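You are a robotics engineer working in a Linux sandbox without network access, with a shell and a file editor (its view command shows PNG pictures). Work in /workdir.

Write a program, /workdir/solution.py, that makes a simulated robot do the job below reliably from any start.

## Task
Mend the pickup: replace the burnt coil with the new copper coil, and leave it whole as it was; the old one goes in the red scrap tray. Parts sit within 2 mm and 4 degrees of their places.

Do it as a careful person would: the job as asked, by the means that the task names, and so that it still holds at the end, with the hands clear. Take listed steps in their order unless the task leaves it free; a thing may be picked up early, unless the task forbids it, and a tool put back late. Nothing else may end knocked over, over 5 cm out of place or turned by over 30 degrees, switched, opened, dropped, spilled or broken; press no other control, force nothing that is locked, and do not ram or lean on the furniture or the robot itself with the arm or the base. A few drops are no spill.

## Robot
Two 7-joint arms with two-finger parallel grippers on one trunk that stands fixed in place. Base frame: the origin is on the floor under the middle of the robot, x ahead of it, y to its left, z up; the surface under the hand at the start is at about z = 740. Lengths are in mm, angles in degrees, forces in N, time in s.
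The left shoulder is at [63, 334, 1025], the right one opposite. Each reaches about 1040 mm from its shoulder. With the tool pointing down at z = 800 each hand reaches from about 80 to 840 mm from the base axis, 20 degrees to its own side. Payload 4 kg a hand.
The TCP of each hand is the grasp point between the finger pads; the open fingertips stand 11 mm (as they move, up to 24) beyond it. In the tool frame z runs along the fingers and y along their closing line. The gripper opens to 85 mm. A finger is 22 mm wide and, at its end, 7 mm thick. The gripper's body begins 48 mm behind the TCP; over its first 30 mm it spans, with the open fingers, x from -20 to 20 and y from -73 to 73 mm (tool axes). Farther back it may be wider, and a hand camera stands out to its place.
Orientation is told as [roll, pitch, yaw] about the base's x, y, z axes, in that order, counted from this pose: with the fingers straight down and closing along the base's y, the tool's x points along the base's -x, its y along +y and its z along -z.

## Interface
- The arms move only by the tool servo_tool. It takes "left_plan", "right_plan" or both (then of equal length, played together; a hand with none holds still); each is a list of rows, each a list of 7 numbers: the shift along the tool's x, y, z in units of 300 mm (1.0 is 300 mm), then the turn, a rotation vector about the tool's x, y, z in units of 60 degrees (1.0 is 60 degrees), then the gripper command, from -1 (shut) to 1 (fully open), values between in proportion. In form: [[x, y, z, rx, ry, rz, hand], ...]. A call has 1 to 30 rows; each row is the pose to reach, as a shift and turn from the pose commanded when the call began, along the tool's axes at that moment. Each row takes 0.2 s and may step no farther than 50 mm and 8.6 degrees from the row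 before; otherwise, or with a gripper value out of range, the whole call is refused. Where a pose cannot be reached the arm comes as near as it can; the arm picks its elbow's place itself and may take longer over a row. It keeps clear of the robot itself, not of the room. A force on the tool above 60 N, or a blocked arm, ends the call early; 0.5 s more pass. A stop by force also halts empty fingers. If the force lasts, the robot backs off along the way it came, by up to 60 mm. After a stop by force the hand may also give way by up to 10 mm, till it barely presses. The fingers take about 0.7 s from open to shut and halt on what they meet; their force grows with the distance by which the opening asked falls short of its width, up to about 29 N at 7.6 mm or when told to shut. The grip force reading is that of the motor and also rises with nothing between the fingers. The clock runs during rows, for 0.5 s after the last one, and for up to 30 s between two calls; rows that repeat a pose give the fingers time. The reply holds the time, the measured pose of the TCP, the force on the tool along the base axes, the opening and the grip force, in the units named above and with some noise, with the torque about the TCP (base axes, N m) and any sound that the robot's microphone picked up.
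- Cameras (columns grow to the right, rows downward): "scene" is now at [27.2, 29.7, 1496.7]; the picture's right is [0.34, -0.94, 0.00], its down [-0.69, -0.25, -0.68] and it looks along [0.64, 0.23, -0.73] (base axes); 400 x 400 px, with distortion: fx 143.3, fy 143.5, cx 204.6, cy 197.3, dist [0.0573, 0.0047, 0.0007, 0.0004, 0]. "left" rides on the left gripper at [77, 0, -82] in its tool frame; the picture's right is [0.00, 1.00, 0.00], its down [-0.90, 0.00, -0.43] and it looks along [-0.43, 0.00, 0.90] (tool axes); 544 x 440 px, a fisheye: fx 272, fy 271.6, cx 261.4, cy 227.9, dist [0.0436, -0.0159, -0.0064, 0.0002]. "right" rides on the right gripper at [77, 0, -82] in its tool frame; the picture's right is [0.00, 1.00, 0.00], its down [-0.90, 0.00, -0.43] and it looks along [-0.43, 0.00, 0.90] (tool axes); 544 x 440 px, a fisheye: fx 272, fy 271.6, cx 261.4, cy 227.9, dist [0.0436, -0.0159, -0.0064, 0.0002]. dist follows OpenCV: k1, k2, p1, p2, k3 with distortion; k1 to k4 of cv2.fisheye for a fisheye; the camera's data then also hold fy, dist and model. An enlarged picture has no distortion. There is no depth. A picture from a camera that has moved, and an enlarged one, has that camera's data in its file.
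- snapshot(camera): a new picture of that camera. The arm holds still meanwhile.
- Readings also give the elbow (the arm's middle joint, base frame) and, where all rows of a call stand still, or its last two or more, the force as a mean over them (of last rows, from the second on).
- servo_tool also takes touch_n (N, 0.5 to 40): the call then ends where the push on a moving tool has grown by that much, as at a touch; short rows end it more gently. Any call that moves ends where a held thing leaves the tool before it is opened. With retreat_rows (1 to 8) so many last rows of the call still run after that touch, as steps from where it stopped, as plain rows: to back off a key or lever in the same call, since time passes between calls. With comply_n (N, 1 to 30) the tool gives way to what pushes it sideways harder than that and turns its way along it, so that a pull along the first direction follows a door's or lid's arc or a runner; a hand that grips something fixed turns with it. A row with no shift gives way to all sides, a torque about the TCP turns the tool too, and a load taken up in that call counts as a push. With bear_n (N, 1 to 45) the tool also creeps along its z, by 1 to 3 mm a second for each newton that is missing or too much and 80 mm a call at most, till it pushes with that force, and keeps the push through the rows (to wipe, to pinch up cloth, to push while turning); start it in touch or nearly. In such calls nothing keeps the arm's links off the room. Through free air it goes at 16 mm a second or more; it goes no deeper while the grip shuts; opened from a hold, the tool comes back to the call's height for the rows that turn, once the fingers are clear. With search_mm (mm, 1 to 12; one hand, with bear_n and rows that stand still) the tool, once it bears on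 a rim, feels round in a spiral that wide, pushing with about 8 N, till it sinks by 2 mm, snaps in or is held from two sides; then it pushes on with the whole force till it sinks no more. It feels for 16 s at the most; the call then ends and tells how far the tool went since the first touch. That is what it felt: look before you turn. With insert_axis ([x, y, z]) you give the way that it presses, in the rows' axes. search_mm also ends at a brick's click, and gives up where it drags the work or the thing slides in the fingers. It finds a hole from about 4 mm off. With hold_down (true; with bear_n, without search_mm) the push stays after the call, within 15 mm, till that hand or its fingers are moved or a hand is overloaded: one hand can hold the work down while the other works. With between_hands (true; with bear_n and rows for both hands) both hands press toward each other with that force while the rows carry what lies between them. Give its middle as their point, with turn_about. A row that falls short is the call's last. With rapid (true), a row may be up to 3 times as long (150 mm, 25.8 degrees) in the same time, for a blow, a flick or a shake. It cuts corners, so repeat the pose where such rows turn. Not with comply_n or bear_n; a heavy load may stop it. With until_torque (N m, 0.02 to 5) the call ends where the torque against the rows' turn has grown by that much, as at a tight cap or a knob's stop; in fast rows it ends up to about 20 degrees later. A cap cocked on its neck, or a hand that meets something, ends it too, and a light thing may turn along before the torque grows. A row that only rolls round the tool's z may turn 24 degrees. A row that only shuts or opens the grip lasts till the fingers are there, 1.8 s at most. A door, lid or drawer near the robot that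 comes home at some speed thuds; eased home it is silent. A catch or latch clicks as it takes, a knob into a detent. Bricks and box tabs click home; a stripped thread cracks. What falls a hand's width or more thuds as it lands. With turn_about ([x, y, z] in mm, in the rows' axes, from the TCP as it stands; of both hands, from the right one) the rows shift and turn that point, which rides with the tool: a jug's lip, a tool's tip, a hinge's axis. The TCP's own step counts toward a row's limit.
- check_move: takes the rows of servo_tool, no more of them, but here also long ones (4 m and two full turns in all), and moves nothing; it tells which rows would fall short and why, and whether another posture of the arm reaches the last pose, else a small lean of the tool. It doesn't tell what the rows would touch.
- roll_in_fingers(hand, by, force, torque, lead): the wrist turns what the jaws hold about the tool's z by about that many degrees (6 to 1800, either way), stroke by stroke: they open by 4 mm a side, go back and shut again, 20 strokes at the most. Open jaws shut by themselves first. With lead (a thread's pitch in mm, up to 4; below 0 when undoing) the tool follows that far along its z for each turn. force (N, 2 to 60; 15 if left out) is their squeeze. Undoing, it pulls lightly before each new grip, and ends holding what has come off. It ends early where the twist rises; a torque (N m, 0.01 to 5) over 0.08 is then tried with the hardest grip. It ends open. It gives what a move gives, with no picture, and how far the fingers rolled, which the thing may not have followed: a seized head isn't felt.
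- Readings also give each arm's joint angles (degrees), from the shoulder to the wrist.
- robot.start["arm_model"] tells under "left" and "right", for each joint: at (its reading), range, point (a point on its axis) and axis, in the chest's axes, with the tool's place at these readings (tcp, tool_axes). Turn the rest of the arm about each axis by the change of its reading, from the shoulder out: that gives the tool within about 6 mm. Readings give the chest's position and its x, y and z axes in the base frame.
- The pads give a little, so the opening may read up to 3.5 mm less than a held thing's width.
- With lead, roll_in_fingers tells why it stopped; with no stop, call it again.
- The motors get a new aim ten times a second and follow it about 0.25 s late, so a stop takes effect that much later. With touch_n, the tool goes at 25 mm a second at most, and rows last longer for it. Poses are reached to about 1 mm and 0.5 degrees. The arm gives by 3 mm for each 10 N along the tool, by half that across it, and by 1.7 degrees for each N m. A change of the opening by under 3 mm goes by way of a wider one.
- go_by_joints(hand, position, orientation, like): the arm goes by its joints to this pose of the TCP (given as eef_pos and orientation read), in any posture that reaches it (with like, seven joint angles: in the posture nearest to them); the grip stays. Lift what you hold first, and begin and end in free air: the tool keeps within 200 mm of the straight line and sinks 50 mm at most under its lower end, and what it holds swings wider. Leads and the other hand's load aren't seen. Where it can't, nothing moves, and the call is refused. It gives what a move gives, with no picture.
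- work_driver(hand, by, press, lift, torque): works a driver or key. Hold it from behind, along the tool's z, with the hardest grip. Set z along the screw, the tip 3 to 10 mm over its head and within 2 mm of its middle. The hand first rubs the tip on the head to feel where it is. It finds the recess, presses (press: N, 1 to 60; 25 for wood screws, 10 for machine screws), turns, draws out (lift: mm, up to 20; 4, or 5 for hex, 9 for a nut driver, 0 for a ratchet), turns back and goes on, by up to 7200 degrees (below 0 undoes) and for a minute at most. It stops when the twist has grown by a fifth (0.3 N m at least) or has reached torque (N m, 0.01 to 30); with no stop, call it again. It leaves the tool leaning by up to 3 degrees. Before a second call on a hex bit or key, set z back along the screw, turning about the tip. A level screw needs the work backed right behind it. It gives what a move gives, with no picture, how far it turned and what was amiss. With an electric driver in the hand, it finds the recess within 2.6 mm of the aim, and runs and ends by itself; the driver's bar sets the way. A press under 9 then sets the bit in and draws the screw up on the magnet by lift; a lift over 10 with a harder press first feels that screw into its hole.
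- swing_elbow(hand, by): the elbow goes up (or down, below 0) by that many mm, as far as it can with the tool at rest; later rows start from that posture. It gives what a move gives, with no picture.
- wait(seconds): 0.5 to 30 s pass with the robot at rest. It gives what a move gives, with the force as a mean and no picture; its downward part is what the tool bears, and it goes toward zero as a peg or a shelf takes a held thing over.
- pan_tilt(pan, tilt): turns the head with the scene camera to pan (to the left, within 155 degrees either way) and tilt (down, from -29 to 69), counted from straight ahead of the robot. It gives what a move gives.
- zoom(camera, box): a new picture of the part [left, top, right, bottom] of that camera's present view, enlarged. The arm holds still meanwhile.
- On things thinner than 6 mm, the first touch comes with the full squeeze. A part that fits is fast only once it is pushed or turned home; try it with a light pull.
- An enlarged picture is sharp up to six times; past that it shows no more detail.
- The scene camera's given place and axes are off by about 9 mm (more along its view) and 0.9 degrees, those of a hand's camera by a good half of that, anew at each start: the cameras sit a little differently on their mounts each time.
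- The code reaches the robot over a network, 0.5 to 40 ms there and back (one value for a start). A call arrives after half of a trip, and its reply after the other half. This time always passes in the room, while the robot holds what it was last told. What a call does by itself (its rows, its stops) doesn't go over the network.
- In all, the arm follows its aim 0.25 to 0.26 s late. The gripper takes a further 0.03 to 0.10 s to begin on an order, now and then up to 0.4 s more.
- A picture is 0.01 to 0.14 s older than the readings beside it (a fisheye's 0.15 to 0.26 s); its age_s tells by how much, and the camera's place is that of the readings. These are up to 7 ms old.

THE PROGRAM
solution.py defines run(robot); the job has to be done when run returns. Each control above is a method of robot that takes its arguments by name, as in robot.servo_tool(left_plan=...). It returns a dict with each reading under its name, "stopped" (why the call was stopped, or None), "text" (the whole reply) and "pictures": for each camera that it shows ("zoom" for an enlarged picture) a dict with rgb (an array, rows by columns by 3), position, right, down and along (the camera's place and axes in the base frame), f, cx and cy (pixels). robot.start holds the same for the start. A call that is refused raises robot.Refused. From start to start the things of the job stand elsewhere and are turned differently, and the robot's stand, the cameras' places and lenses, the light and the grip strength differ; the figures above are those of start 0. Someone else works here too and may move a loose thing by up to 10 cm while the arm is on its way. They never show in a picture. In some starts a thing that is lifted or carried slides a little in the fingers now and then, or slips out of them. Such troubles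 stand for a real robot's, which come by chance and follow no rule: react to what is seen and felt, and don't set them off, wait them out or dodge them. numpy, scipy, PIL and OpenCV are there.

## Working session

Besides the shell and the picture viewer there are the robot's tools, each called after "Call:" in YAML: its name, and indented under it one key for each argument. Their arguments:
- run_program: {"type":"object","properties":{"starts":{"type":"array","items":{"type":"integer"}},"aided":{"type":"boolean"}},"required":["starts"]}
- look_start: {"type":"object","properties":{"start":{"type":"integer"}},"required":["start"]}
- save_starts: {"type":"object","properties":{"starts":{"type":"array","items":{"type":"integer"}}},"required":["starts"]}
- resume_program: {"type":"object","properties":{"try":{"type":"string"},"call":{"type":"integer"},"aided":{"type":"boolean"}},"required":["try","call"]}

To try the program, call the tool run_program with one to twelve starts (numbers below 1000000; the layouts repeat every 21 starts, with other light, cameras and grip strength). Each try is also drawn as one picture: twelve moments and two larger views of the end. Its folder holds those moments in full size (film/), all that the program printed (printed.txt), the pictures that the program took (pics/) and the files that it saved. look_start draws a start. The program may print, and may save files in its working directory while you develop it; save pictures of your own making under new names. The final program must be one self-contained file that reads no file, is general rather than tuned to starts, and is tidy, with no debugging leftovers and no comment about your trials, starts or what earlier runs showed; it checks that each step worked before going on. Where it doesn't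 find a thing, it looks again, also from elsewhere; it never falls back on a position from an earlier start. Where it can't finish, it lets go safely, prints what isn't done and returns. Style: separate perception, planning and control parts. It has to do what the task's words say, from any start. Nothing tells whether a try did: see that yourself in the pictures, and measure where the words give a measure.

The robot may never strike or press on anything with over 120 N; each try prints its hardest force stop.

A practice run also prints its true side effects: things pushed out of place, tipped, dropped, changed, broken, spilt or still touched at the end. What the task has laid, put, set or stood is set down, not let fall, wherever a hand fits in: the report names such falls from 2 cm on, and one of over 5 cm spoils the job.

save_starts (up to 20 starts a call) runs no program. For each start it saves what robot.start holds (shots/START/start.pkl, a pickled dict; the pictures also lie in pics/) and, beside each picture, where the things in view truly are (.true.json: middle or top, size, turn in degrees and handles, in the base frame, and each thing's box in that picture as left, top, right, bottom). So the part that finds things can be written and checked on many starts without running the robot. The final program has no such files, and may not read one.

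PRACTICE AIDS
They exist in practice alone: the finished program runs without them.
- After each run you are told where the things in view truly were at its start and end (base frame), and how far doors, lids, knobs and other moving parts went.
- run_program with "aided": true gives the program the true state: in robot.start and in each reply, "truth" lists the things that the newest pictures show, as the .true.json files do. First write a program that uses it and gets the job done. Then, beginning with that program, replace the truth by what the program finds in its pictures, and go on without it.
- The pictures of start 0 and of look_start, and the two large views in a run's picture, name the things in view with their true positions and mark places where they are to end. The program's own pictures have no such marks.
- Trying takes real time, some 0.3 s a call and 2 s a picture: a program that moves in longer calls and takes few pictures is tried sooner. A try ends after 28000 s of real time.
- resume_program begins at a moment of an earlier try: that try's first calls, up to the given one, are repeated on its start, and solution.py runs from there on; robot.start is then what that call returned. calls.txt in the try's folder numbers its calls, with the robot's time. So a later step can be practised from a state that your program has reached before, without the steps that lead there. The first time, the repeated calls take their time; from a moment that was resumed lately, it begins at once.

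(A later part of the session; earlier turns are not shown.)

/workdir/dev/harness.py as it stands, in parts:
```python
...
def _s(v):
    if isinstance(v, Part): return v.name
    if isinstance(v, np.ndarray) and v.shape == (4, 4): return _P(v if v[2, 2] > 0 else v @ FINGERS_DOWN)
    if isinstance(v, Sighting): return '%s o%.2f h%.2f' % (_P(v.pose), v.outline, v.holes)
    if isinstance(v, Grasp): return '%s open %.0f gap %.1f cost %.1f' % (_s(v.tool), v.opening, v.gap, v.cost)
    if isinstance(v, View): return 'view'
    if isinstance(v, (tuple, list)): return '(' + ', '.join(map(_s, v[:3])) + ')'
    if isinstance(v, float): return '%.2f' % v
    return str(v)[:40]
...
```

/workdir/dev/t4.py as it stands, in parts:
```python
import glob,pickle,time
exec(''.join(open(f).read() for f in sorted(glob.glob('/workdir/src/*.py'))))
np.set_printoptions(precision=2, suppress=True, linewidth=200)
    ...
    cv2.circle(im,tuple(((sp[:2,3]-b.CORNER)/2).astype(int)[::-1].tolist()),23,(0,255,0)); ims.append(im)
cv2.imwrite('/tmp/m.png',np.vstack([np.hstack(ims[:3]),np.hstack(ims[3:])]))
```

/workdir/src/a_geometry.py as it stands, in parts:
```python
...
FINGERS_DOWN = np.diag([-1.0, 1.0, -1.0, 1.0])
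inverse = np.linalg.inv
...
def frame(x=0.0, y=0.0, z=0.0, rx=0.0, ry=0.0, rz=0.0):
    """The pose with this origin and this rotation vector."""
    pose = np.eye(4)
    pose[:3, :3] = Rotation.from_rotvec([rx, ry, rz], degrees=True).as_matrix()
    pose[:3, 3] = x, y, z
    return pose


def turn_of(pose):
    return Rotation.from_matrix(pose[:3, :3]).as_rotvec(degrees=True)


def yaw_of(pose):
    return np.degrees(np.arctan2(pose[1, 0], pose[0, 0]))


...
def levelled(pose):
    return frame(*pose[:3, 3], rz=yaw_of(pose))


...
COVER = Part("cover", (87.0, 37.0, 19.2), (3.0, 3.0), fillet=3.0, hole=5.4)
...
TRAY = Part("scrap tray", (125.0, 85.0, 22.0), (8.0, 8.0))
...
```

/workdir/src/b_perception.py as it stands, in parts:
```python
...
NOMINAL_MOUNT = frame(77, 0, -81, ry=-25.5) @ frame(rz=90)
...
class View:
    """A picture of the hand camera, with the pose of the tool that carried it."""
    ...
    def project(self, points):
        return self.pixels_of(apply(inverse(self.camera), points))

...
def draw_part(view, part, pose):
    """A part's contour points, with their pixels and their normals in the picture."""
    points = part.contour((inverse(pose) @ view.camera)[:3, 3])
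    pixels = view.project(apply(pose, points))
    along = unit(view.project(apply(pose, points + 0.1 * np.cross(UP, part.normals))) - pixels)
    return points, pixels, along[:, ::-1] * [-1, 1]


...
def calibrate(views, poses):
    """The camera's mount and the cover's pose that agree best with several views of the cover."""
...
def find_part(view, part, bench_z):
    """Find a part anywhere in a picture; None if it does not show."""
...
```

```bash
cd /workdir && cut -c1-230 runs/009_start0/log.txt
```

```text
 > find_pickup
   #1 go_by 0 {'hand': 'right'} t 11.6 [476.9, 394.7, 1009.1] [0.0, -0.1, 0.0] F [0.1, 1.0, -0.1] w 85.0
         truth copper coil [624.0, 269.0, 747.0] 96.0 0
         truth pickup cover [705.0, 250.0, 780.0] -90.0 0
         truth red scrap tray [765.0, 400.0, 751.0] -90.0 0
   #2 go_by 0 {'hand': 'left'} t 19.1 [599.3, 300.2, 980.6] [0.2, 15.1, -179.8] F [0.8, -0.3, -0.6] w 85.0
   #3 servo 3  t 20.2 [600.7, 299.8, 979.1] [-0.3, 14.9, 179.6] F [0.1, 0.3, 0.6] w 85.0
   #4 snapshot view 0
   > find_part cover
   < find_part [709.1 251.3 791.5 | -1.9 0.8 -90.0] o0.99 h0.94
   #5 servo 9  t 22.9 [680.4, 251.5, 855.7] [0.0, 24.9, -179.9] F [-0.4, 0.4, 1.0] w 85.0
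   #6 zoom view 1
         truth burnt coil [705.0, 250.0, 777.0] -90.0 0
   > find_part cover
   < find_part [708.5 251.5 793.7 | -0.0 -0.2 -90.3] o0.96 h1.00
   #7 servo 15  t 26.6 [688.3, 250.6, 847.7] [-19.9, 0.0, 90.1] F [1.8, -0.3, 0.3] w 85.0
   #8 zoom view 2
   > find_part cover
   < find_part [705.3 245.0 791.8 | -0.3 -0.4 89.9] o0.96 h1.00
   #9 servo 5  t 28.3 [709.2, 261.6, 832.8] [0.0, 0.3, 90.1] F [0.0, 1.1, -0.3] w 85.0
   #10 zoom view 3
   > find_part cover
   < find_part [706.3 244.9 791.6 | -0.1 0.3 -90.3] o1.00 h1.00
   #11 servo 15  t 31.9 [668.5, 251.7, 834.3] [-0.2, 0.3, 179.9] F [-0.2, -0.2, -0.1] w 85.0
   #12 zoom view 4
   > find_part cover
   < find_part [710.5 251.3 791.7 | -0.4 -0.2 -90.3] o1.00 h1.00
   #13 servo 16  t 35.8 [689.8, 250.4, 846.2] [19.7, 0.1, -90.2] F [0.3, 0.5, 0.4] w 85.0
   #14 zoom view 5
   > find_part cover
   < find_part [702.8 255.2 790.7 | 0.3 -0.2 -90.4] o1.00 h1.00
   #15 servo 5  t 37.5 [709.5, 252.6, 832.8] [0.3, -0.1, -89.9] F [0.2, -0.4, 0.8] w 85.0
   #16 zoom view 6
   > find_part cover
   < find_part [703.7 255.0 791.9 | 0.3 -0.2 -90.3] o1.00 h1.00
   > calibrate
   < calibrate ([71.5 0.8 -77.9 | -25.4 0.1 89.8], [705.1 250.1 788.6 | 0.0 0.0 -90.1], 0.25)
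   > find_part scrap tray
   < find_part [765.5 397.6 761.4 | 0.0 -0.0 88.9] o0.60 h1.00
   > find_part copper coil
   < find_part [624.1 268.7 752.8 | 1.5 -0.7 96.0] o1.00 h0.99
 > remove_cover
   > take cover
     > approach cover
       #17 servo 20  t 45.5 [705.7, 251.8, 824.0] [0.1, -0.2, 131.5] F [0.4, -1.0, 0.3] w 85.0
       #18 servo 8  t 47.6 [704.6, 248.9, 820.4] [-0.2, 0.2, 89.9] F [-0.5, 0.3, -0.2] w 85.0
       #19 servo 5  t 49.5 [704.6, 248.8, 820.4] [-0.2, 0.2, 89.9] F [0.3, 0.3, 0.0] w 50.9
       > sight cover
         #20 zoom view 7
         > find_part cover
         < find_part [705.1 250.0 788.3 | -0.2 0.1 -90.1] o1.00 h1.00
       < sight True
       < at [705.0 250.0 788.4 | -0.0 0.0 -90.1]
     < approach [705.0 250.0 795.2 | 0.0 -0.0 89.9] open 51 gap 2.8 cost 0.9
     #21 servo 5  t 54.2 [705.4, 249.4, 820.8] [0.0, -0.3, 89.9] F [-0.5, 0.8, 0.5] w 50.9
     #22 servo 4 {'touch_n': 6} t 55.6 [705.3, 250.7, 817.8] [-0.2, 0.2, 89.9] F [-0.1, 0.5, 0.6] w 50.9
     #23 servo 3 {'touch_n': 8} t 56.7 [704.8, 249.9, 815.5] [0.4, -0.1, 89.9] F [1.0, -0.2, -0.6] w 50.9
     #24 servo 3 {'touch_n': 8} t 57.8 [704.4, 250.2, 816.6] [-0.3, 0.2, 89.9] F [-0.1, 0.0, 0.1] w 50.9
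     #25 servo 17 {'touch_n': 5} t 61.7 [705.2, 248.8, 794.3] [-0.1, -0.3, 90.0] F [0.6, -0.2, -1.6] w 50.9
     #26 servo 5  t 63.6 [705.2, 248.9, 794.3] [0.4, -0.1, 89.9] F [-0.7, -0.9, -0.5] w 36.6
   > lift
     #27 servo 11  t 66.4 [705.3, 248.8, 815.8] [0.1, -0.1, 89.9] F [-0.1, -0.2, 0.8] w 36.6 heard: pop
           truth pickup cover [705.0, 250.0, 801.0] -90.0 0
   > look_at_held
     #28 zoom view 8
   < held [705.6 250.0 809.7 | 0.0 0.2 -90.1] in hand [1.2 -0.3 -6.1 | 0.1 0.1 180.0]
   > put_by
     > lay_down [626.0 156.0 758.6 | 0.0 0.0 -90.1]
       #29 servo 14  t 69.8 [626.1, 155.9, 771.1] [0.1, -0.1, 89.9] F [-0.1, -1.0, -0.1] w 36.6
             truth pickup cover [626.0, 157.0, 756.0] -90.0 0
       #30 servo 10 {'touch_n': 3} t 71.7 [626.4, 155.7, 764.4] [0.1, -0.1, 89.9] F [0.0, 0.3, 0.9] w 36.6 TOUCH
             truth pickup cover [626.0, 157.0, 750.0] -90.0 0
       > let_go
         #31 servo 5  t 73.4 [626.1, 155.4, 764.0] [0.1, 0.1, 89.9] F [0.0, 0.5, -0.1] w 45.2
               truth pickup cover [626.0, 157.0, 749.0] -90.0 0
         #32 servo 3  t 74.5 [625.3, 154.7, 793.0] [0.1, 0.2, 89.9] F [-0.7, -0.2, 1.0] w 45.2
 > scrap_old_coil
   > approach burnt coil
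     #33 servo 8  t 79.9 [704.5, 249.7, 821.5] [0.0, 0.1, 89.9] F [0.2, -0.7, 1.1] w 45.2
     #34 servo 5  t 81.4 [704.8, 249.9, 821.1] [0.0, 0.1, 89.9] F [1.1, 0.9, -0.7] w 45.2
     > sight burnt coil
       #35 zoom view 9
       > find_part burnt coil
       < find_part [705.8 252.2 787.5 | -4.1 -8.0 -89.3] o0.62 h1.00
     < sight True
     < at [705.2 250.0 783.4 | -0.0 -0.0 -90.1]
   < approach [705.2 250.0 797.5 | 0.0 0.0 89.9] open 44 gap 4.6 cost 3.9
   > take burnt coil
     > approach burnt coil
       #36 servo 3  t 89.3 [704.6, 249.8, 823.2] [0.0, 0.1, 89.9] F [0.4, -0.2, -0.4] w 45.2
       > sight burnt coil
         #37 zoom view 10
         > find_part burnt coil
       < sight True
       < at [705.7 248.7 788.6 | -0.9 -5.3 -89.6]
     < approach [705.8 249.7 799.6 | 0.9 5.3 90.4] open 44 gap 5.5 cost 0.9
     #38 servo 4  t 94.1 [706.0, 250.4, 828.1] [1.0, 5.1, 90.7] F [-0.2, -0.4, -0.7] w 45.2
     #39 servo 6 {'touch_n': 6} t 95.8 [706.7, 251.2, 814.4] [1.0, 5.1, 90.1] F [-0.5, -0.1, -0.3] w 45.2
     #40 servo 3 {'touch_n': 8} t 96.9 [705.7, 250.9, 815.7] [1.0, 5.1, 90.7] F [-0.2, -0.2, -0.2] w 45.2
     #41 servo 13 {'touch_n': 5} t 100.0 [706.3, 249.9, 799.9] [0.9, 5.6, 90.1] F [0.2, 0.7, -0.8] w 45.2
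     #42 servo 5  t 101.9 [705.8, 249.8, 800.1] [1.1, 5.6, 90.1] F [-2.9, -0.8, 0.1] w 29.9
   > lift
     #43 servo 11  t 104.7 [706.8, 249.3, 820.8] [0.9, 5.6, 90.1] F [-0.5, -0.8, -0.3] w 29.9
           truth burnt coil [706.0, 249.0, 798.0] -90.0 0
   > look_at_held
     #44 zoom view 11
   < held [706.8 249.4 804.0 | -0.5 0.0 -90.1] in hand [1.7 -0.3 -16.7 | 0.4 5.6 179.9]
   > lay_down [765.5 397.6 757.4 | 0.0 -0.0 88.9]
     #45 servo 20  t 109.3 [749.0, 357.3, 799.7] [-1.9, 1.8, -138.9] F [-0.7, -0.1, -0.8] w 29.9
           truth burnt coil [747.0, 357.0, 776.0] 41.0 5
     #46 servo 10  t 111.9 [765.9, 399.2, 778.6] [0.7, 5.6, -91.1] F [-0.1, 1.3, -0.6] w 29.9
           truth burnt coil [766.0, 399.0, 756.0] 89.0 0
     #47 servo 9 {'touch_n': 3} t 113.8 [766.2, 397.6, 774.4] [0.5, 5.7, -90.8] F [-0.2, 0.3, 0.3] w 29.9 TOUCH
           truth burnt coil [766.0, 398.0, 751.0] 89.0 0
     > let_go
       #48 servo 5  t 115.5 [766.3, 397.6, 774.4] [0.5, 5.7, -90.8] F [-0.1, 0.3, -0.2] w 38.0
       #49 servo 4  t 116.8 [767.2, 398.6, 799.1] [0.5, 5.7, -90.8] F [0.2, 0.0, -0.8] w 38.0
   #50 snapshot view 12
   > sight burnt coil
     #51 zoom view 13
     > find_part burnt coil
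     < find_part [766.3 394.8 757.0 | -0.1 -4.2 89.1] o0.73 h1.00
   < sight True
   < at [766.3 394.8 757.0 | -0.1 -4.2 89.1]
 > fit_new_coil
   > take copper coil
     > approach copper coil
       #52 servo 20  t 124.5 [650.8, 293.1, 804.9] [-0.1, -2.2, 130.4] F [0.0, -0.1, 0.2] w 38.0
       #53 servo 7  t 126.4 [624.9, 269.3, 789.1] [1.4, -0.8, 96.2] F [0.1, 0.0, 0.0] w 38.0
       #54 servo 5  t 127.9 [624.9, 269.3, 789.1] [1.4, -0.8, 96.2] F [-0.3, -0.2, 0.3] w 44.2
       > sight copper coil
         #55 zoom view 14
         > find_part copper coil
         < find_part [623.6 268.7 753.4 | 0.3 -0.0 96.2] o0.88 h0.99
       < sight True
       < at [623.6 268.7 753.5 | 0.0 -0.0 96.2]
     < approach [623.6 268.7 764.6 | 0.0 -0.0 96.2] open 44 gap 3.6 cost 0.9
     #56 servo 4  t 132.6 [624.0, 267.9, 787.2] [0.2, -0.1, 96.3] F [0.6, -0.4, 0.5] w 44.2
     #57 servo 4 {'touch_n': 6} t 133.9 [623.3, 269.0, 780.8] [0.1, 0.4, 96.3] F [0.1, -0.2, 0.4] w 44.2
     #58 servo 3 {'touch_n': 8} t 135.0 [623.3, 268.8, 780.9] [-0.3, -0.2, 96.3] F [0.5, 0.4, 0.0] w 44.2
     #59 servo 13 {'touch_n': 5} t 138.2 [623.5, 269.5, 764.6] [0.2, -0.1, 96.3] F [-0.1, -0.2, -0.1] w 44.2
     #60 servo 5  t 140.1 [623.7, 269.4, 764.9] [0.2, -0.1, 96.2] F [1.1, 0.3, 0.2] w 30.0
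           truth copper coil [624.0, 268.0, 747.0] 96.0 0
   > seat
     > look_at_held
       #61 zoom view 15
     < held [624.0 268.4 753.4 | 0.1 -0.1 96.0] in hand [-1.1 -0.3 -11.5 | -0.1 0.0 -0.2]
     #62 servo 20  t 147.9 [686.4, 253.9, 816.2] [0.2, -0.2, -132.0] F [-1.0, -0.1, -1.1] w 30.0
           truth copper coil [687.0, 254.0, 798.0] -132.0 0
     #63 servo 8  t 150.0 [703.8, 248.9, 818.0] [0.0, -0.1, -89.8] F [-1.1, 0.4, -1.1] w 30.0
           truth copper coil [704.0, 250.0, 800.0] -90.0 0
     > look_at_held
       #64 zoom view 16
     < held [703.5 250.0 806.5 | -0.1 -0.1 -90.0] in hand [-1.1 -0.3 -11.5 | -0.1 0.0 -0.2]
     #65 servo 3 {'touch_n': 8} t 151.2 [706.9, 249.3, 814.3] [0.0, 0.0, -89.8] F [0.4, -1.0, -1.2] w 30.0
           truth copper coil [707.0, 250.0, 796.0] -90.0 0
     #66 servo 3 {'touch_n': 8} t 152.3 [705.1, 248.6, 815.2] [0.1, 0.0, -89.8] F [-0.6, 0.6, -1.2] w 30.0
           truth copper coil [705.0, 250.0, 797.0] -90.0 0
     #67 servo 3 {'touch_n': 8} t 153.5 [705.0, 248.6, 813.8] [0.1, 0.0, -89.8] F [0.3, 0.4, -1.1] w 30.0
           truth copper coil [705.0, 250.0, 796.0] -90.0 0
     #68 servo 3 {'touch_n': 8} t 154.6 [705.0, 248.6, 813.9] [0.1, 0.0, -89.8] F [-0.6, -0.6, -0.6] w 30.0
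     #69 servo 3 {'touch_n': 8} t 155.7 [706.0, 249.3, 814.7] [0.1, 0.0, -89.8] F [-0.2, 0.6, -0.2] w 30.0
           truth copper coil [706.0, 250.0, 797.0] -90.0 0
     #70 servo 3 {'touch_n': 8} t 156.8 [705.0, 248.9, 814.5] [0.1, 0.0, -90.3] F [0.3, 0.2, -1.1] w 30.0
           truth copper coil [705.0, 250.0, 797.0] -90.0 0
     #71 servo 17 {'touch_n': 10} t 160.7 [705.4, 249.3, 795.1] [0.2, -0.1, -89.9] F [-0.1, -1.1, 2.1] w 30.0
           truth copper coil [705.0, 250.0, 777.0] -90.0 0
     #72 servo 8 {'bear_n': 8} t 162.8 [705.4, 249.3, 795.1] [0.3, -0.1, -89.9] F [-2.1, -1.1, 7.4] w 30.0
           truth copper coil [706.0, 250.0, 777.0] -90.0 0
   > let_go
     #73 servo 5  t 165.0 [705.2, 249.4, 795.2] [0.1, -0.1, -89.8] F [0.3, 0.7, -0.6] w 38.0
           truth copper coil [705.0, 250.0, 777.0] -90.0 0
     #74 servo 4  t 166.3 [704.7, 250.3, 814.6] [0.1, -0.1, -89.8] F [-0.7, 0.8, 0.8] w 38.0
   > sight copper coil
     #75 zoom view 17
     > find_part copper coil
   < sight True
   < at [705.0 250.5 783.3 | 0.0 -0.0 -90.0]
 > fit_cover
   > take cover
     > approach cover
       #76 servo 20  t 174.0 [647.6, 182.3, 799.3] [-0.3, 0.0, 138.3] F [-0.1, 0.0, 0.8] w 38.0
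       #77 servo 9  t 176.3 [627.0, 155.3, 793.1] [0.0, 0.2, 90.1] F [-0.2, -0.9, -0.3] w 38.0
       #78 servo 5  t 178.1 [626.9, 154.9, 793.0] [0.0, 0.2, 90.1] F [0.3, 0.4, -0.4] w 51.0
       > sight cover
         #79 zoom view 18
         > find_part cover
         < find_part [626.5 156.8 758.2 | -0.3 0.1 -90.1] o0.99 h1.00
       < sight True
       < at [626.4 156.8 758.3 | -0.0 0.0 -90.1]
     < approach [626.4 156.8 765.1 | 0.0 -0.0 89.9] open 51 gap 4.7 cost 0.8
     #80 servo 4  t 182.2 [626.6, 157.7, 790.6] [0.1, -0.2, 89.8] F [0.7, -0.2, -0.6] w 51.0
     #81 servo 4 {'touch_n': 6} t 183.5 [626.0, 157.5, 786.9] [0.1, -0.2, 89.8] F [0.1, -0.2, 0.2] w 51.0
     #82 servo 3 {'touch_n': 8} t 184.7 [626.1, 156.5, 787.2] [-0.1, 0.3, 89.8] F [0.0, 0.2, -0.6] w 51.0
     #83 servo 17 {'touch_n': 5} t 188.6 [627.2, 156.9, 764.3] [0.0, 0.3, 89.8] F [0.7, 0.2, 0.0] w 51.0
     #84 servo 5  t 190.3 [627.5, 156.7, 764.6] [0.0, -0.1, 89.8] F [-0.7, -0.9, 2.3] w 36.9
           truth pickup cover [627.0, 157.0, 750.0] -90.0 0
   > seat
     > look_at_held
       #85 zoom view 19
     < held [627.9 156.9 758.3 | -0.4 0.2 -90.1] in hand [0.2 -0.4 -6.3 | -0.4 0.1 -179.9]
     #86 servo 14  t 193.7 [703.9, 250.4, 817.0] [-0.4, 0.2, 90.3] F [0.4, -0.2, 0.6] w 36.9
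           truth pickup cover [704.0, 250.0, 802.0] -90.0 0
     > look_at_held
       #87 zoom view 20
     < held [704.3 250.5 810.7 | 0.0 -0.1 -89.6] in hand [0.2 -0.4 -6.3 | -0.4 0.1 -179.9]
     #88 servo 3 {'touch_n': 8} t 194.8 [704.7, 249.6, 814.2] [-0.4, 0.2, 89.8] F [-0.3, -0.3, -0.8] w 36.9
           truth pickup cover [705.0, 250.0, 799.0] -90.0 0
     #89 servo 17 {'touch_n': 10} t 198.8 [704.8, 249.9, 794.6] [-0.2, 0.0, 89.7] F [-1.0, -1.0, 2.4] w 36.9 heard: snap
           truth pickup cover [705.0, 250.0, 780.0] -90.0 0
     #90 servo 8 {'bear_n': 25} t 200.9 [704.8, 249.9, 794.5] [-0.4, 0.0, 89.8] F [-10.3, 1.3, 25.6] w 36.9
   > let_go
     #91 servo 5  t 203.4 [704.8, 249.9, 794.7] [-0.4, -0.1, 89.8] F [-0.5, -0.2, -0.7] w 45.4
     #92 servo 3  t 204.6 [704.1, 251.0, 805.1] [-0.4, 0.0, 89.8] F [-0.5, -0.1, 0.5] w 45.4
     MISHAP the arm did not get where it was sent
 > fit_cover
   > take cover
     > approach cover
       #93 servo 5  t 208.7 [705.6, 248.6, 821.5] [0.0, -0.3, 89.8] F [-0.7, -0.2, -0.7] w 45.4
       #94 servo 5  t 210.4 [705.6, 248.7, 821.5] [0.0, -0.3, 89.8] F [0.6, 0.1, -0.4] w 51.1
       > sight cover
         #95 zoom view 21
         > find_part cover
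         < find_part [705.2 250.0 788.3 | 0.2 -0.1 89.8] o0.99 h1.00
       < sight True
       < at [705.1 250.0 788.3 | -0.0 0.0 -90.2]
     < approach [705.1 250.0 795.1 | 0.0 -0.0 89.8] open 51 gap 2.8 cost 0.9
     #96 servo 4  t 214.4 [705.0, 250.6, 820.6] [-0.2, 0.2, 89.8] F [0.4, -0.7, 1.2] w 51.1
     #97 servo 4 {'touch_n': 6} t 215.8 [705.9, 250.4, 817.3] [0.4, -0.1, 89.8] F [0.4, -0.4, -0.4] w 51.1
     #98 servo 3 {'touch_n': 8} t 216.9 [704.7, 250.0, 816.5] [-0.2, 0.2, 89.8] F [-0.5, -0.1, -0.1] w 51.1
     #99 servo 17 {'touch_n': 5} t 220.8 [705.7, 249.8, 794.1] [0.0, -0.3, 89.8] F [0.1, 0.6, 0.5] w 51.1
     #100 servo 5  t 222.5 [705.2, 249.9, 794.7] [0.2, -0.3, 89.8] F [-2.5, -0.7, 1.7] w 37.0
   > seat
     > look_at_held
       #101 zoom view 22
     < held [705.5 250.1 788.3 | -0.3 0.2 -90.2] in hand [0.2 -0.3 -6.4 | -0.1 -0.1 180.0]
     #102 servo 7  t 224.5 [705.2, 249.9, 817.0] [-0.2, 0.2, 89.8] F [0.1, -0.3, -0.6] w 37.0 heard: pop
           truth pickup cover [705.0, 250.0, 802.0] -90.0 1
     > look_at_held
       #103 zoom view 23
     < held [705.5 250.0 810.7 | 0.1 -0.3 -90.2] in hand [0.1 -0.3 -6.3 | -0.1 -0.1 180.0]
     #104 servo 3 {'touch_n': 8} t 225.7 [705.2, 250.0, 814.5] [0.0, -0.3, 89.8] F [0.6, 0.5, -0.3] w 37.0
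           truth pickup cover [705.0, 250.0, 799.0] -90.0 0
     #105 servo 3 {'touch_n': 8} t 226.8 [703.9, 249.6, 814.6] [-0.2, 0.2, 89.8] F [-0.1, 0.9, 0.8] w 37.0
           truth pickup cover [704.0, 250.0, 800.0] -90.0 1
     #106 servo 3 {'touch_n': 8} t 227.9 [705.6, 249.8, 813.3] [0.0, -0.3, 89.8] F [0.0, 0.0, 0.1] w 37.0
           truth pickup cover [706.0, 250.0, 798.0] -90.0 0
     #107 servo 3 {'touch_n': 8} t 229.0 [704.9, 249.7, 815.4] [0.0, -0.2, 89.8] F [0.0, -0.3, 0.5] w 37.0
           truth pickup cover [705.0, 250.0, 801.0] -90.0 0
     #108 servo 3 {'touch_n': 8} t 230.1 [704.4, 249.9, 814.5] [-0.2, 0.2, 89.8] F [-0.1, 0.3, -0.3] w 37.0
           truth pickup cover [704.0, 250.0, 799.0] -90.0 1
     #109 servo 17 {'touch_n': 10} t 234.1 [705.1, 249.9, 794.7] [0.0, -0.3, 89.8] F [2.1, -2.2, 4.2] w 37.0 heard: snap
           truth pickup cover [705.0, 250.0, 780.0] -90.0 0
     #110 servo 8 {'bear_n': 25} t 236.2 [705.0, 249.9, 794.5] [-0.4, -0.3, 89.8] F [-8.8, -0.3, 25.3] w 37.0
   > let_go
     #111 servo 5  t 238.7 [705.0, 249.9, 794.7] [-0.4, -0.3, 89.8] F [0.6, 0.2, -0.2] w 45.0
     #112 servo 3  t 239.9 [704.1, 250.1, 805.7] [-0.4, -0.3, 89.8] F [0.0, -0.1, 0.0] w 45.0
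     MISHAP the arm did not get where it was sent
 > fit_cover
   > take cover
     > approach cover
       #113 servo 5  t 244.3 [704.8, 250.0, 822.4] [-0.4, -0.3, 89.8] F [-0.3, -0.5, 0.0] w 45.0
       #114 servo 5  t 246.1 [704.8, 250.0, 822.4] [-0.4, -0.3, 90.3] F [-0.5, -0.1, 0.4] w 51.3
       > sight cover
         #115 zoom view 24
         > find_part cover
         < find_part [705.2 250.1 788.3 | 0.1 -0.1 89.8] o0.99 h1.00
       < sight True
       < at [705.2 250.1 788.3 | -0.0 0.0 -90.2]
     < approach [705.2 250.1 795.1 | 0.0 -0.0 89.8] open 51 gap 2.8 cost 0.9
     #116 servo 4  t 250.5 [705.8, 250.9, 819.4] [0.2, 0.2, 89.5] F [0.3, -0.3, 0.7] w 51.3
     #117 servo 3 {'touch_n': 6} t 251.6 [705.9, 249.3, 816.7] [0.0, 0.1, 89.8] F [0.6, 0.6, -1.0] w 51.3
     #118 servo 3 {'touch_n': 8} t 252.7 [705.3, 250.5, 816.8] [0.0, 0.1, 89.8] F [0.3, 0.8, -0.1] w 51.3
     #119 servo 17 {'touch_n': 5} t 256.6 [705.4, 251.5, 794.7] [0.0, 0.1, 89.8] F [0.6, 1.0, -1.0] w 51.3
     #120 servo 5  t 258.4 [705.2, 251.0, 795.4] [0.2, -0.3, 89.8] F [-0.4, -0.4, 3.0] w 36.9
   > seat
     > look_at_held
       #121 zoom view 25
     < held [705.5 250.0 788.1 | -0.2 0.2 -90.2] in hand [-1.0 -0.3 -7.3 | 0.0 -0.1 180.0]
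     #122 servo 7  t 260.4 [705.0, 250.4, 817.7] [-0.1, -0.3, 89.8] F [-0.6, -0.7, -0.9] w 36.9 heard: pop
           truth pickup cover [705.0, 249.0, 802.0] -90.0 0
     > look_at_held
       #123 zoom view 26
     < held [705.3 249.4 810.5 | 0.1 0.2 -90.2] in hand [-1.1 -0.3 -7.2 | 0.0 -0.1 180.0]
     #124 servo 3 {'touch_n': 8} t 261.5 [703.7, 251.1, 815.2] [-0.3, 0.1, 89.8] F [0.2, 0.3, 0.0] w 36.9
           truth pickup cover [704.0, 250.0, 799.0] -90.0 1
     #125 servo 3 {'touch_n': 8} t 262.7 [705.2, 251.3, 815.0] [0.3, -0.2, 89.8] F [0.5, -0.2, 0.0] w 36.9
           truth pickup cover [705.0, 250.0, 799.0] -90.0 0
     #126 servo 17 {'touch_n': 10} t 266.6 [705.0, 251.0, 795.5] [0.2, -0.2, 89.8] F [-0.6, -0.6, 2.4] w 36.9 heard: snap
           truth pickup cover [705.0, 250.0, 780.0] -90.0 0
     #127 servo 8 {'bear_n': 25} t 268.7 [705.1, 251.0, 795.4] [0.0, -0.1, 89.8] F [-8.5, -0.1, 24.3] w 36.9
   > let_go
     #128 servo 5  t 271.3 [705.0, 251.0, 795.5] [0.1, -0.1, 89.8] F [-0.4, 0.1, -0.4] w 45.1
     #129 servo 3  t 272.4 [705.1, 252.6, 804.1] [0.1, -0.1, 89.8] F [0.5, -0.9, -0.7] w 45.1
     MISHAP the arm did not get where it was sent
 > fit_cover
   > take cover
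     > approach cover
       #130 servo 5  t 276.8 [706.0, 249.7, 822.1] [0.1, -0.1, 89.8] F [-0.6, 0.0, 0.7] w 45.1
       #131 servo 5  t 278.5 [706.0, 249.8, 822.1] [-0.1, 0.4, 89.8] F [0.4, -0.1, 0.2] w 51.2
       > sight cover
         #132 zoom view 27
         > find_part cover
         < find_part [705.3 250.0 788.2 | -0.2 0.1 -90.2] o0.99 h1.00
       < sight True
       < at [705.2 250.0 788.3 | -0.0 0.0 -90.3]
     < approach [705.2 250.0 795.1 | 0.0 -0.0 89.7] open 51 gap 2.7 cost 0.9
     #133 servo 4  t 282.6 [704.9, 249.2, 821.3] [0.1, -0.1, 89.8] F [-0.1, 0.7, -0.6] w 51.2
     #134 servo 4 {'touch_n': 6} t 283.9 [704.8, 250.1, 816.2] [0.1, -0.1, 89.8] F [-0.3, -0.1, -0.7] w 51.2
     #135 servo 17 {'touch_n': 5} t 287.9 [704.9, 250.2, 795.0] [0.1, -0.1, 89.8] F [-0.1, 0.3, 0.1] w 51.2
     #136 servo 5  t 289.6 [704.8, 250.1, 795.2] [-0.3, -0.2, 89.8] F [0.1, 0.1, 0.0] w 36.6
   > seat
     > look_at_held
       #137 zoom view 28
     < held [705.2 250.2 788.4 | -0.2 0.2 -90.3] in hand [0.0 -0.4 -6.8 | -0.5 0.0 179.9]
     #138 servo 7  t 291.6 [706.1, 250.5, 817.6] [-0.5, 0.3, 89.8] F [0.6, -0.6, -0.7] w 36.6 heard: pop
           truth pickup cover [706.0, 250.0, 802.0] -90.0 1
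     > look_at_held
       #139 zoom view 29
     < held [706.6 250.5 810.8 | -0.1 -0.3 -90.3] in hand [0.0 -0.4 -6.8 | -0.6 -0.0 179.9]
     #140 servo 3 {'touch_n': 8} t 292.7 [704.3, 249.8, 814.9] [-0.4, -0.2, 90.3] F [1.0, -0.7, 0.2] w 36.6
           truth pickup cover [705.0, 250.0, 799.0] -90.0 0
     #141 servo 3 {'touch_n': 8} t 293.8 [704.3, 249.9, 815.1] [-0.5, 0.3, 89.8] F [-0.9, -0.7, -0.6] w 36.6
           truth pickup cover [705.0, 250.0, 800.0] -90.0 1
     #142 servo 3 {'touch_n': 8} t 295.0 [704.3, 249.8, 815.1] [-0.9, -0.3, 89.8] F [-0.2, -0.2, -1.1] w 36.6
     #143 servo 3 {'touch_n': 8} t 296.1 [705.0, 250.5, 814.7] [-0.4, -0.2, 89.8] F [0.1, 0.4, -0.5] w 36.6
           truth pickup cover [705.0, 251.0, 799.0] -90.0 0
     #144 servo 3 {'touch_n': 8} t 297.2 [704.4, 250.1, 815.1] [-0.6, 0.3, 90.3] F [0.3, 0.0, -0.8] w 36.6
           truth pickup cover [705.0, 250.0, 800.0] -90.0 1
     #145 servo 3 {'touch_n': 8} t 298.3 [704.4, 250.1, 814.9] [-0.6, 0.2, 89.8] F [0.1, 0.9, -0.5] w 36.6
           truth pickup cover [705.0, 250.0, 799.0] -90.0 1
     #146 servo 17 {'touch_n': 10} t 302.2 [704.9, 250.0, 795.1] [-0.4, -0.2, 89.8] F [-0.5, -0.1, 3.9] w 36.6 heard: snap
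           truth pickup cover [705.0, 250.0, 780.0] -90.0 0
     #147 servo 8 {'bear_n': 25} t 304.4 [704.9, 250.0, 795.0] [-0.7, -0.3, 89.9] F [-9.8, 1.9, 25.2] w 36.6
   > let_go
     #148 servo 5  t 306.9 [704.9, 250.0, 795.1] [-0.6, -0.3, 89.8] F [0.1, 0.2, -0.3] w 45.5
     #149 servo 3  t 308.0 [705.5, 250.0, 805.9] [-0.6, -0.3, 89.8] F [1.0, 0.4, 0.3] w 45.5
     MISHAP the arm did not get where it was sent
 cpu 54.899121552000004
```

View /workdir/runs/009_start0/film.png

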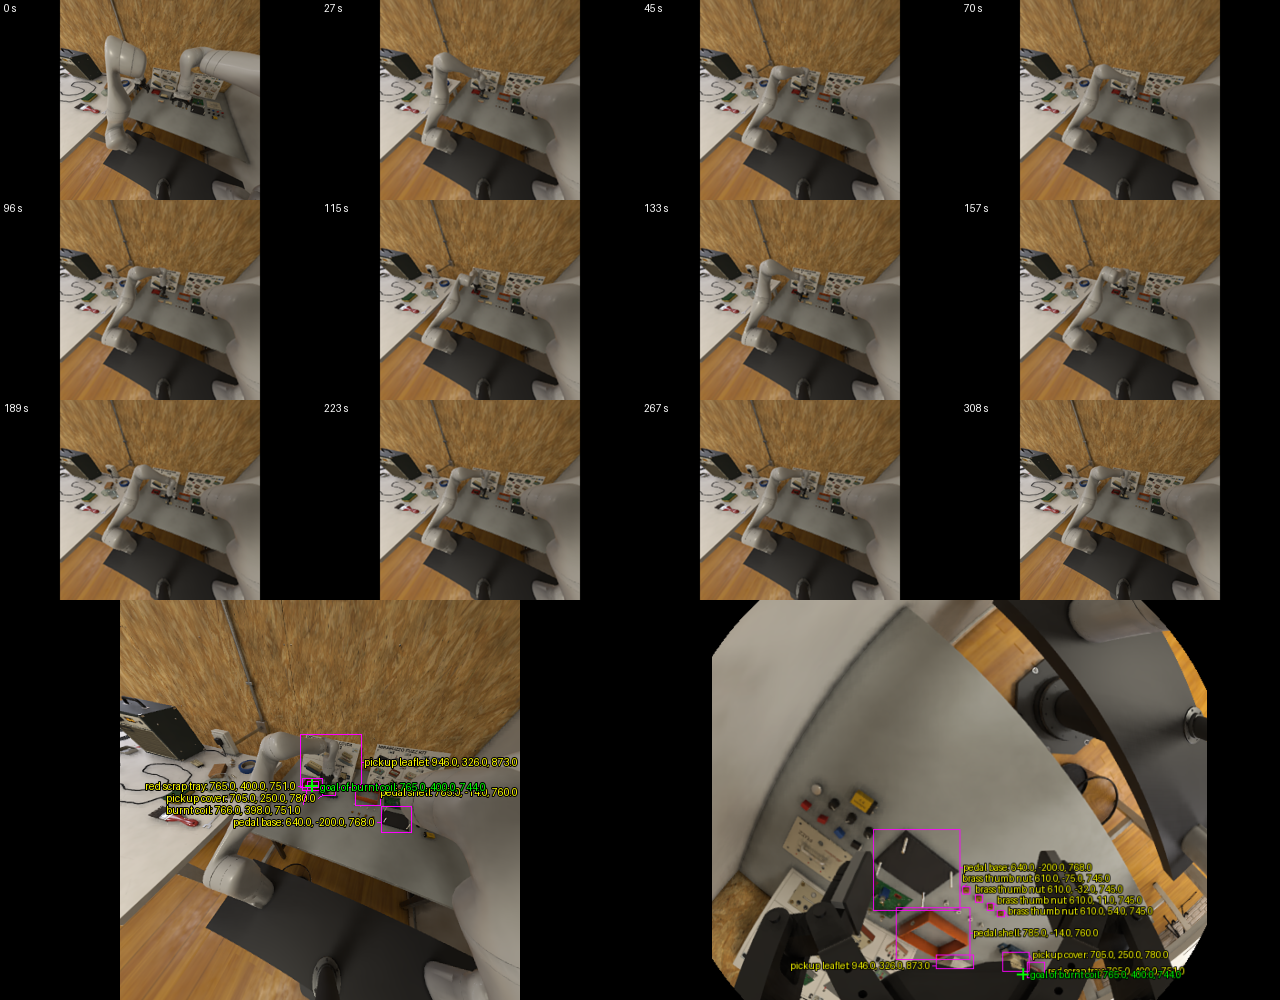

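```bash
cd /workdir && cat > dev/lib.py <<'EOF'
import glob,pickle,time,sys
exec(''.join(open(f).read() for f in sorted(glob.glob('/workdir/src/*.py'))))
np.set_printoptions(precision=2, suppress=True, linewidth=200)
def V(s,m=None):
    if 'pic' in s:
        p=dict(s['pic']); p['rgb']=cv2.imdecode(p['rgb'],1)
        T=frame(*s['pos'],*Rotation.from_euler('xyz',s['rpy'],degrees=True).as_rotvec(degrees=True))@FINGERS_DOWN
        return View(p,T,s['mount'] if m is None else m)
    T=np.eye(4); T[:3,:3]=s['R']; T[:3,3]=s['tcp']; return View(s,T,NOMINAL_MOUNT if m is None else m)
def P(p): return np.r_[p[:3,3],turn_of(inverse(levelled(p))@p)[:2],yaw_of(p)]
def SS(s): return s and '%s o%.2f h%.2f'%(P(s.pose),s.outline,s.holes)
def load(run): return pickle.load(open(glob.glob(f'/workdir/runs/{run}/views.pkl')[0],'rb'))
NAMES={'cover':'pickup cover','copper coil':'copper coil','burnt coil':'burnt coil','scrap tray':'red scrap tray'}
def true_pose(s,part):
    for t in s.get('truth') or []:
        if t['name']==NAMES[part.name]: return frame(*t['centre'],rz=t['yaw'])@frame(z=part.height/2)
def img(v,*drawn,size=500,label=None):
    im=v.image.clip(0,255).astype(np.uint8)[...,::-1].copy(); k=size/max(im.shape[:2]); im=cv2.resize(im,None,fx=k,fy=k,interpolation=cv2.INTER_AREA if k<1 else cv2.INTER_CUBIC)
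    for (part,pose),c in zip(drawn,((0,255,0),(255,0,255),(255,255,0),(0,0,255))):
        for q in draw_part(v,part,pose)[1]: cv2.circle(im,tuple(int(x) for x in ((q+.5)*k-.5)*8),6,c,-1,cv2.LINE_AA,3)
    out=np.zeros((size,size,3),np.uint8); out[:im.shape[0],:im.shape[1]]=im[:size,:size]
    if label is not None: cv2.putText(out,str(label),(4,16),0,.55,(0,255,255),1)
    return out
def sheet(ims,cols=3,out='/tmp/m.png'):
    ims=list(ims)
    while len(ims)%cols: ims.append(ims[0]*0)
    cv2.imwrite(out,np.vstack([np.hstack(ims[i:i+cols]) for i in range(0,len(ims),cols)]))
EOF
cat > dev/sv.py <<'EOF'
exec(open('/workdir/dev/lib.py').read())
# sv.py cols size run:view,view ...
ims=[]
for a in sys.argv[3:]:
    r,vs=a.split(':'); S=load(r)
    ims+=[img(V(S[int(i)]),size=int(sys.argv[2]),label=f'{r} {i}') for i in vs.split(',')]
sheet(ims,int(sys.argv[1]))
EOF
python3 dev/sv.py 3 480 009_start0:9,11,12,13,16,17
```

```text
(no output)
```

View /tmp/m.png

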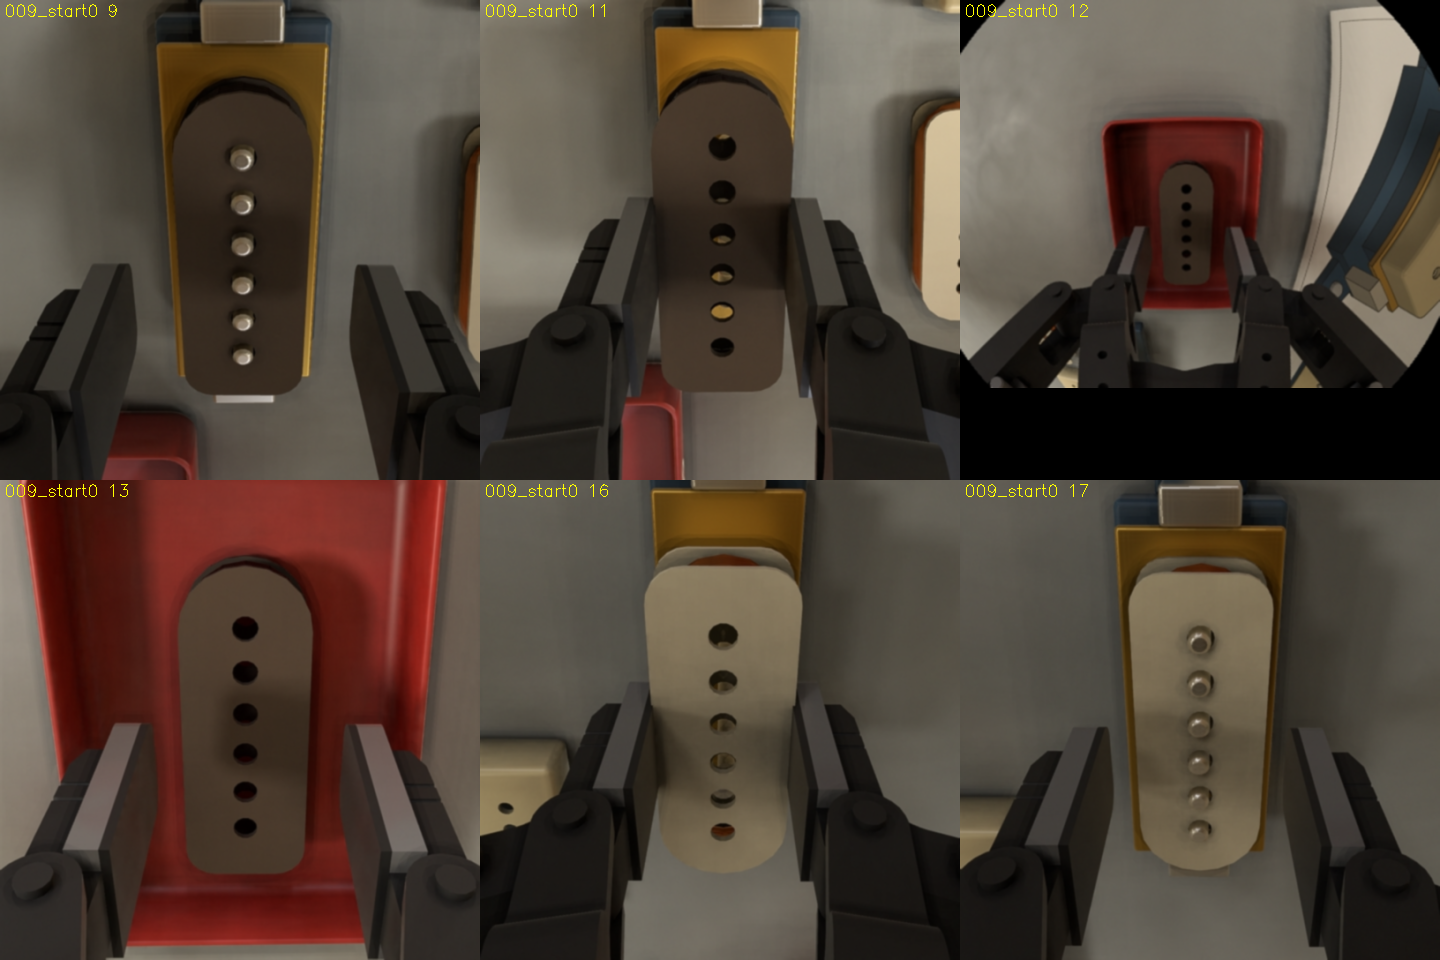

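```bash
cd /workdir && python3 - <<'EOF'
import pickle,glob,os
for d in sorted(glob.glob('shots/*/'),key=lambda d:int(d.split('/')[1])):
    s=pickle.load(open(d+'start.pkl','rb'))
    print(d.split('/')[1],s['left_eef_pos'],s['left_orientation'],s['left_gripper_width'],'| R',s['right_eef_pos'],s['right_orientation'],s['right_joint angles'][6])
print(s.keys())
EOF
cat > /tmp/t.py <<'EOF'
exec(open('/workdir/dev/lib.py').read())
ims=[]
for st in (7,8,9,12,18,13):
    S=pickle.load(open(f'runs/007_start{st}/shots.pkl','rb'))
    views=[V(s) for s in S if s['tag'].startswith('cal')]
    m,c,e=calibrate(views,[find_part(v,COVER,740).pose for v in views])
    v=V(S[0],m); T=true_pose(S[0],TRAY)
    im=img(v,(TRAY,T),size=544*3); c=(v.project(T[:3,3])*3).astype(int)
    ims.append(cv2.getRectSubPix(im,(480,400),(int(c[0]),int(c[1]))))
sheet(ims)
EOF
python3 /tmp/t.py
```

```text
0 [476.9, 394.7, 1009.1] [0.0, -0.1, 0.0] 85.0 | R [375.3, 24.5, 1067.9] [0.0, 0.0, 0.0] 133.6
1 [433.4, 453.3, 1064.5] [0.0, 0.0, 0.0] 85.6 | R [373.9, 41.2, 1101.4] [0.1, 0.0, 0.0] 132.0
2 [512.8, 459.9, 1070.1] [0.0, 0.0, 0.0] 85.4 | R [375.2, -29.6, 1061.4] [0.0, 0.0, 0.0] 135.5
3 [488.4, 384.1, 1040.2] [0.0, 0.0, 0.0] 85.2 | R [376.1, -2.8, 1042.9] [0.1, 0.0, 0.0] 134.0
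4 [416.9, 468.1, 1103.3] [0.0, 0.0, 0.0] 85.0 | R [376.5, 5.3, 1072.3] [0.1, -0.1, -0.1] 134.1
5 [479.7, 481.8, 1023.8] [0.0, 0.0, 0.0] 85.3 | R [376.3, -0.3, 1056.3] [0.1, 0.0, 0.0] 134.0
6 [441.4, 605.3, 1040.5] [0.0, 0.0, 0.0] 85.1 | R [374.4, 36.8, 1070.5] [0.0, 0.0, 0.0] 131.3
7 [507.3, 446.5, 1086.0] [0.0, 0.0, 0.0] 85.3 | R [452.4, -81.6, 1091.1] [0.0, 0.0, 0.0] 142.3
8 [475.1, 409.5, 1069.3] [0.0, -0.1, 0.0] 85.1 | R [373.7, -43.1, 1071.4] [0.0, 0.0, 0.0] 134.8
9 [417.3, 348.5, 1085.1] [0.0, -0.1, 0.0] 85.1 | R [375.0, -28.3, 1015.8] [0.0, 0.0, 0.0] 134.7
10 [461.5, 573.1, 1072.2] [-0.1, 0.0, 0.0] 85.2 | R [375.9, -14.6, 1076.7] [0.0, 0.0, 0.0] 135.1
11 [480.0, 403.8, 1066.3] [0.0, -0.1, 0.0] 85.2 | R [375.7, -16.6, 1055.7] [0.0, 0.0, 0.0] 134.7
12 [459.0, 415.9, 1079.9] [0.0, 0.0, 0.0] 85.3 | R [379.7, -472.0, 1182.2] [-0.1, -0.1, 0.0] -146.5
13 [447.9, 383.1, 1049.4] [0.0, -0.1, 0.0] 85.3 | R [375.9, 6.0, 1051.2] [0.0, -0.1, 0.0] 133.4
14 [477.1, 542.0, 1023.9] [0.0, 0.0, 0.0] 85.1 | R [376.3, 15.1, 1061.7] [0.1, 0.0, -0.1] 132.0
15 [436.6, 613.1, 1050.6] [0.0, 0.0, 0.0] 84.9 | R [372.6, 53.2, 1053.5] [0.1, 0.0, 0.0] 130.4
16 [505.9, 557.1, 1002.7] [0.0, -0.1, 0.0] 85.0 | R [373.4, 46.6, 1001.3] [0.0, 0.0, 0.0] 130.0
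17 [442.2, 444.6, 1081.7] [0.0, 0.0, 0.0] 85.0 | R [376.2, 5.8, 1002.4] [0.0, 0.0, 0.0] 133.1
18 [534.1, 531.7, 1028.5] [0.0, 0.0, 0.0] 85.1 | R [375.7, 23.6, 1056.8] [0.1, 0.0, 0.0] 132.2
19 [503.6, 490.9, 1068.9] [0.0, 0.0, 0.0] 85.1 | R [375.4, -24.1, 1029.5] [0.0, 0.0, 0.0] 135.1
dict_keys(['stopped', 'text', 't', 'left_eef_pos', 'left_orientation', 'left_force', 'left_moment', 'left_gripper_width', 'left_grip_force', 'left_joint angles', 'left_elbow', 'right_eef_pos', 'right_orientation', 'right_force', 'right_moment', 'right_gripper_width', 'right_grip_force', 'right_joint angles', 'right_elbow', 'chest position', 'chest axes', 'head pan, tilt', 'pictures', 'arm_model'])
```

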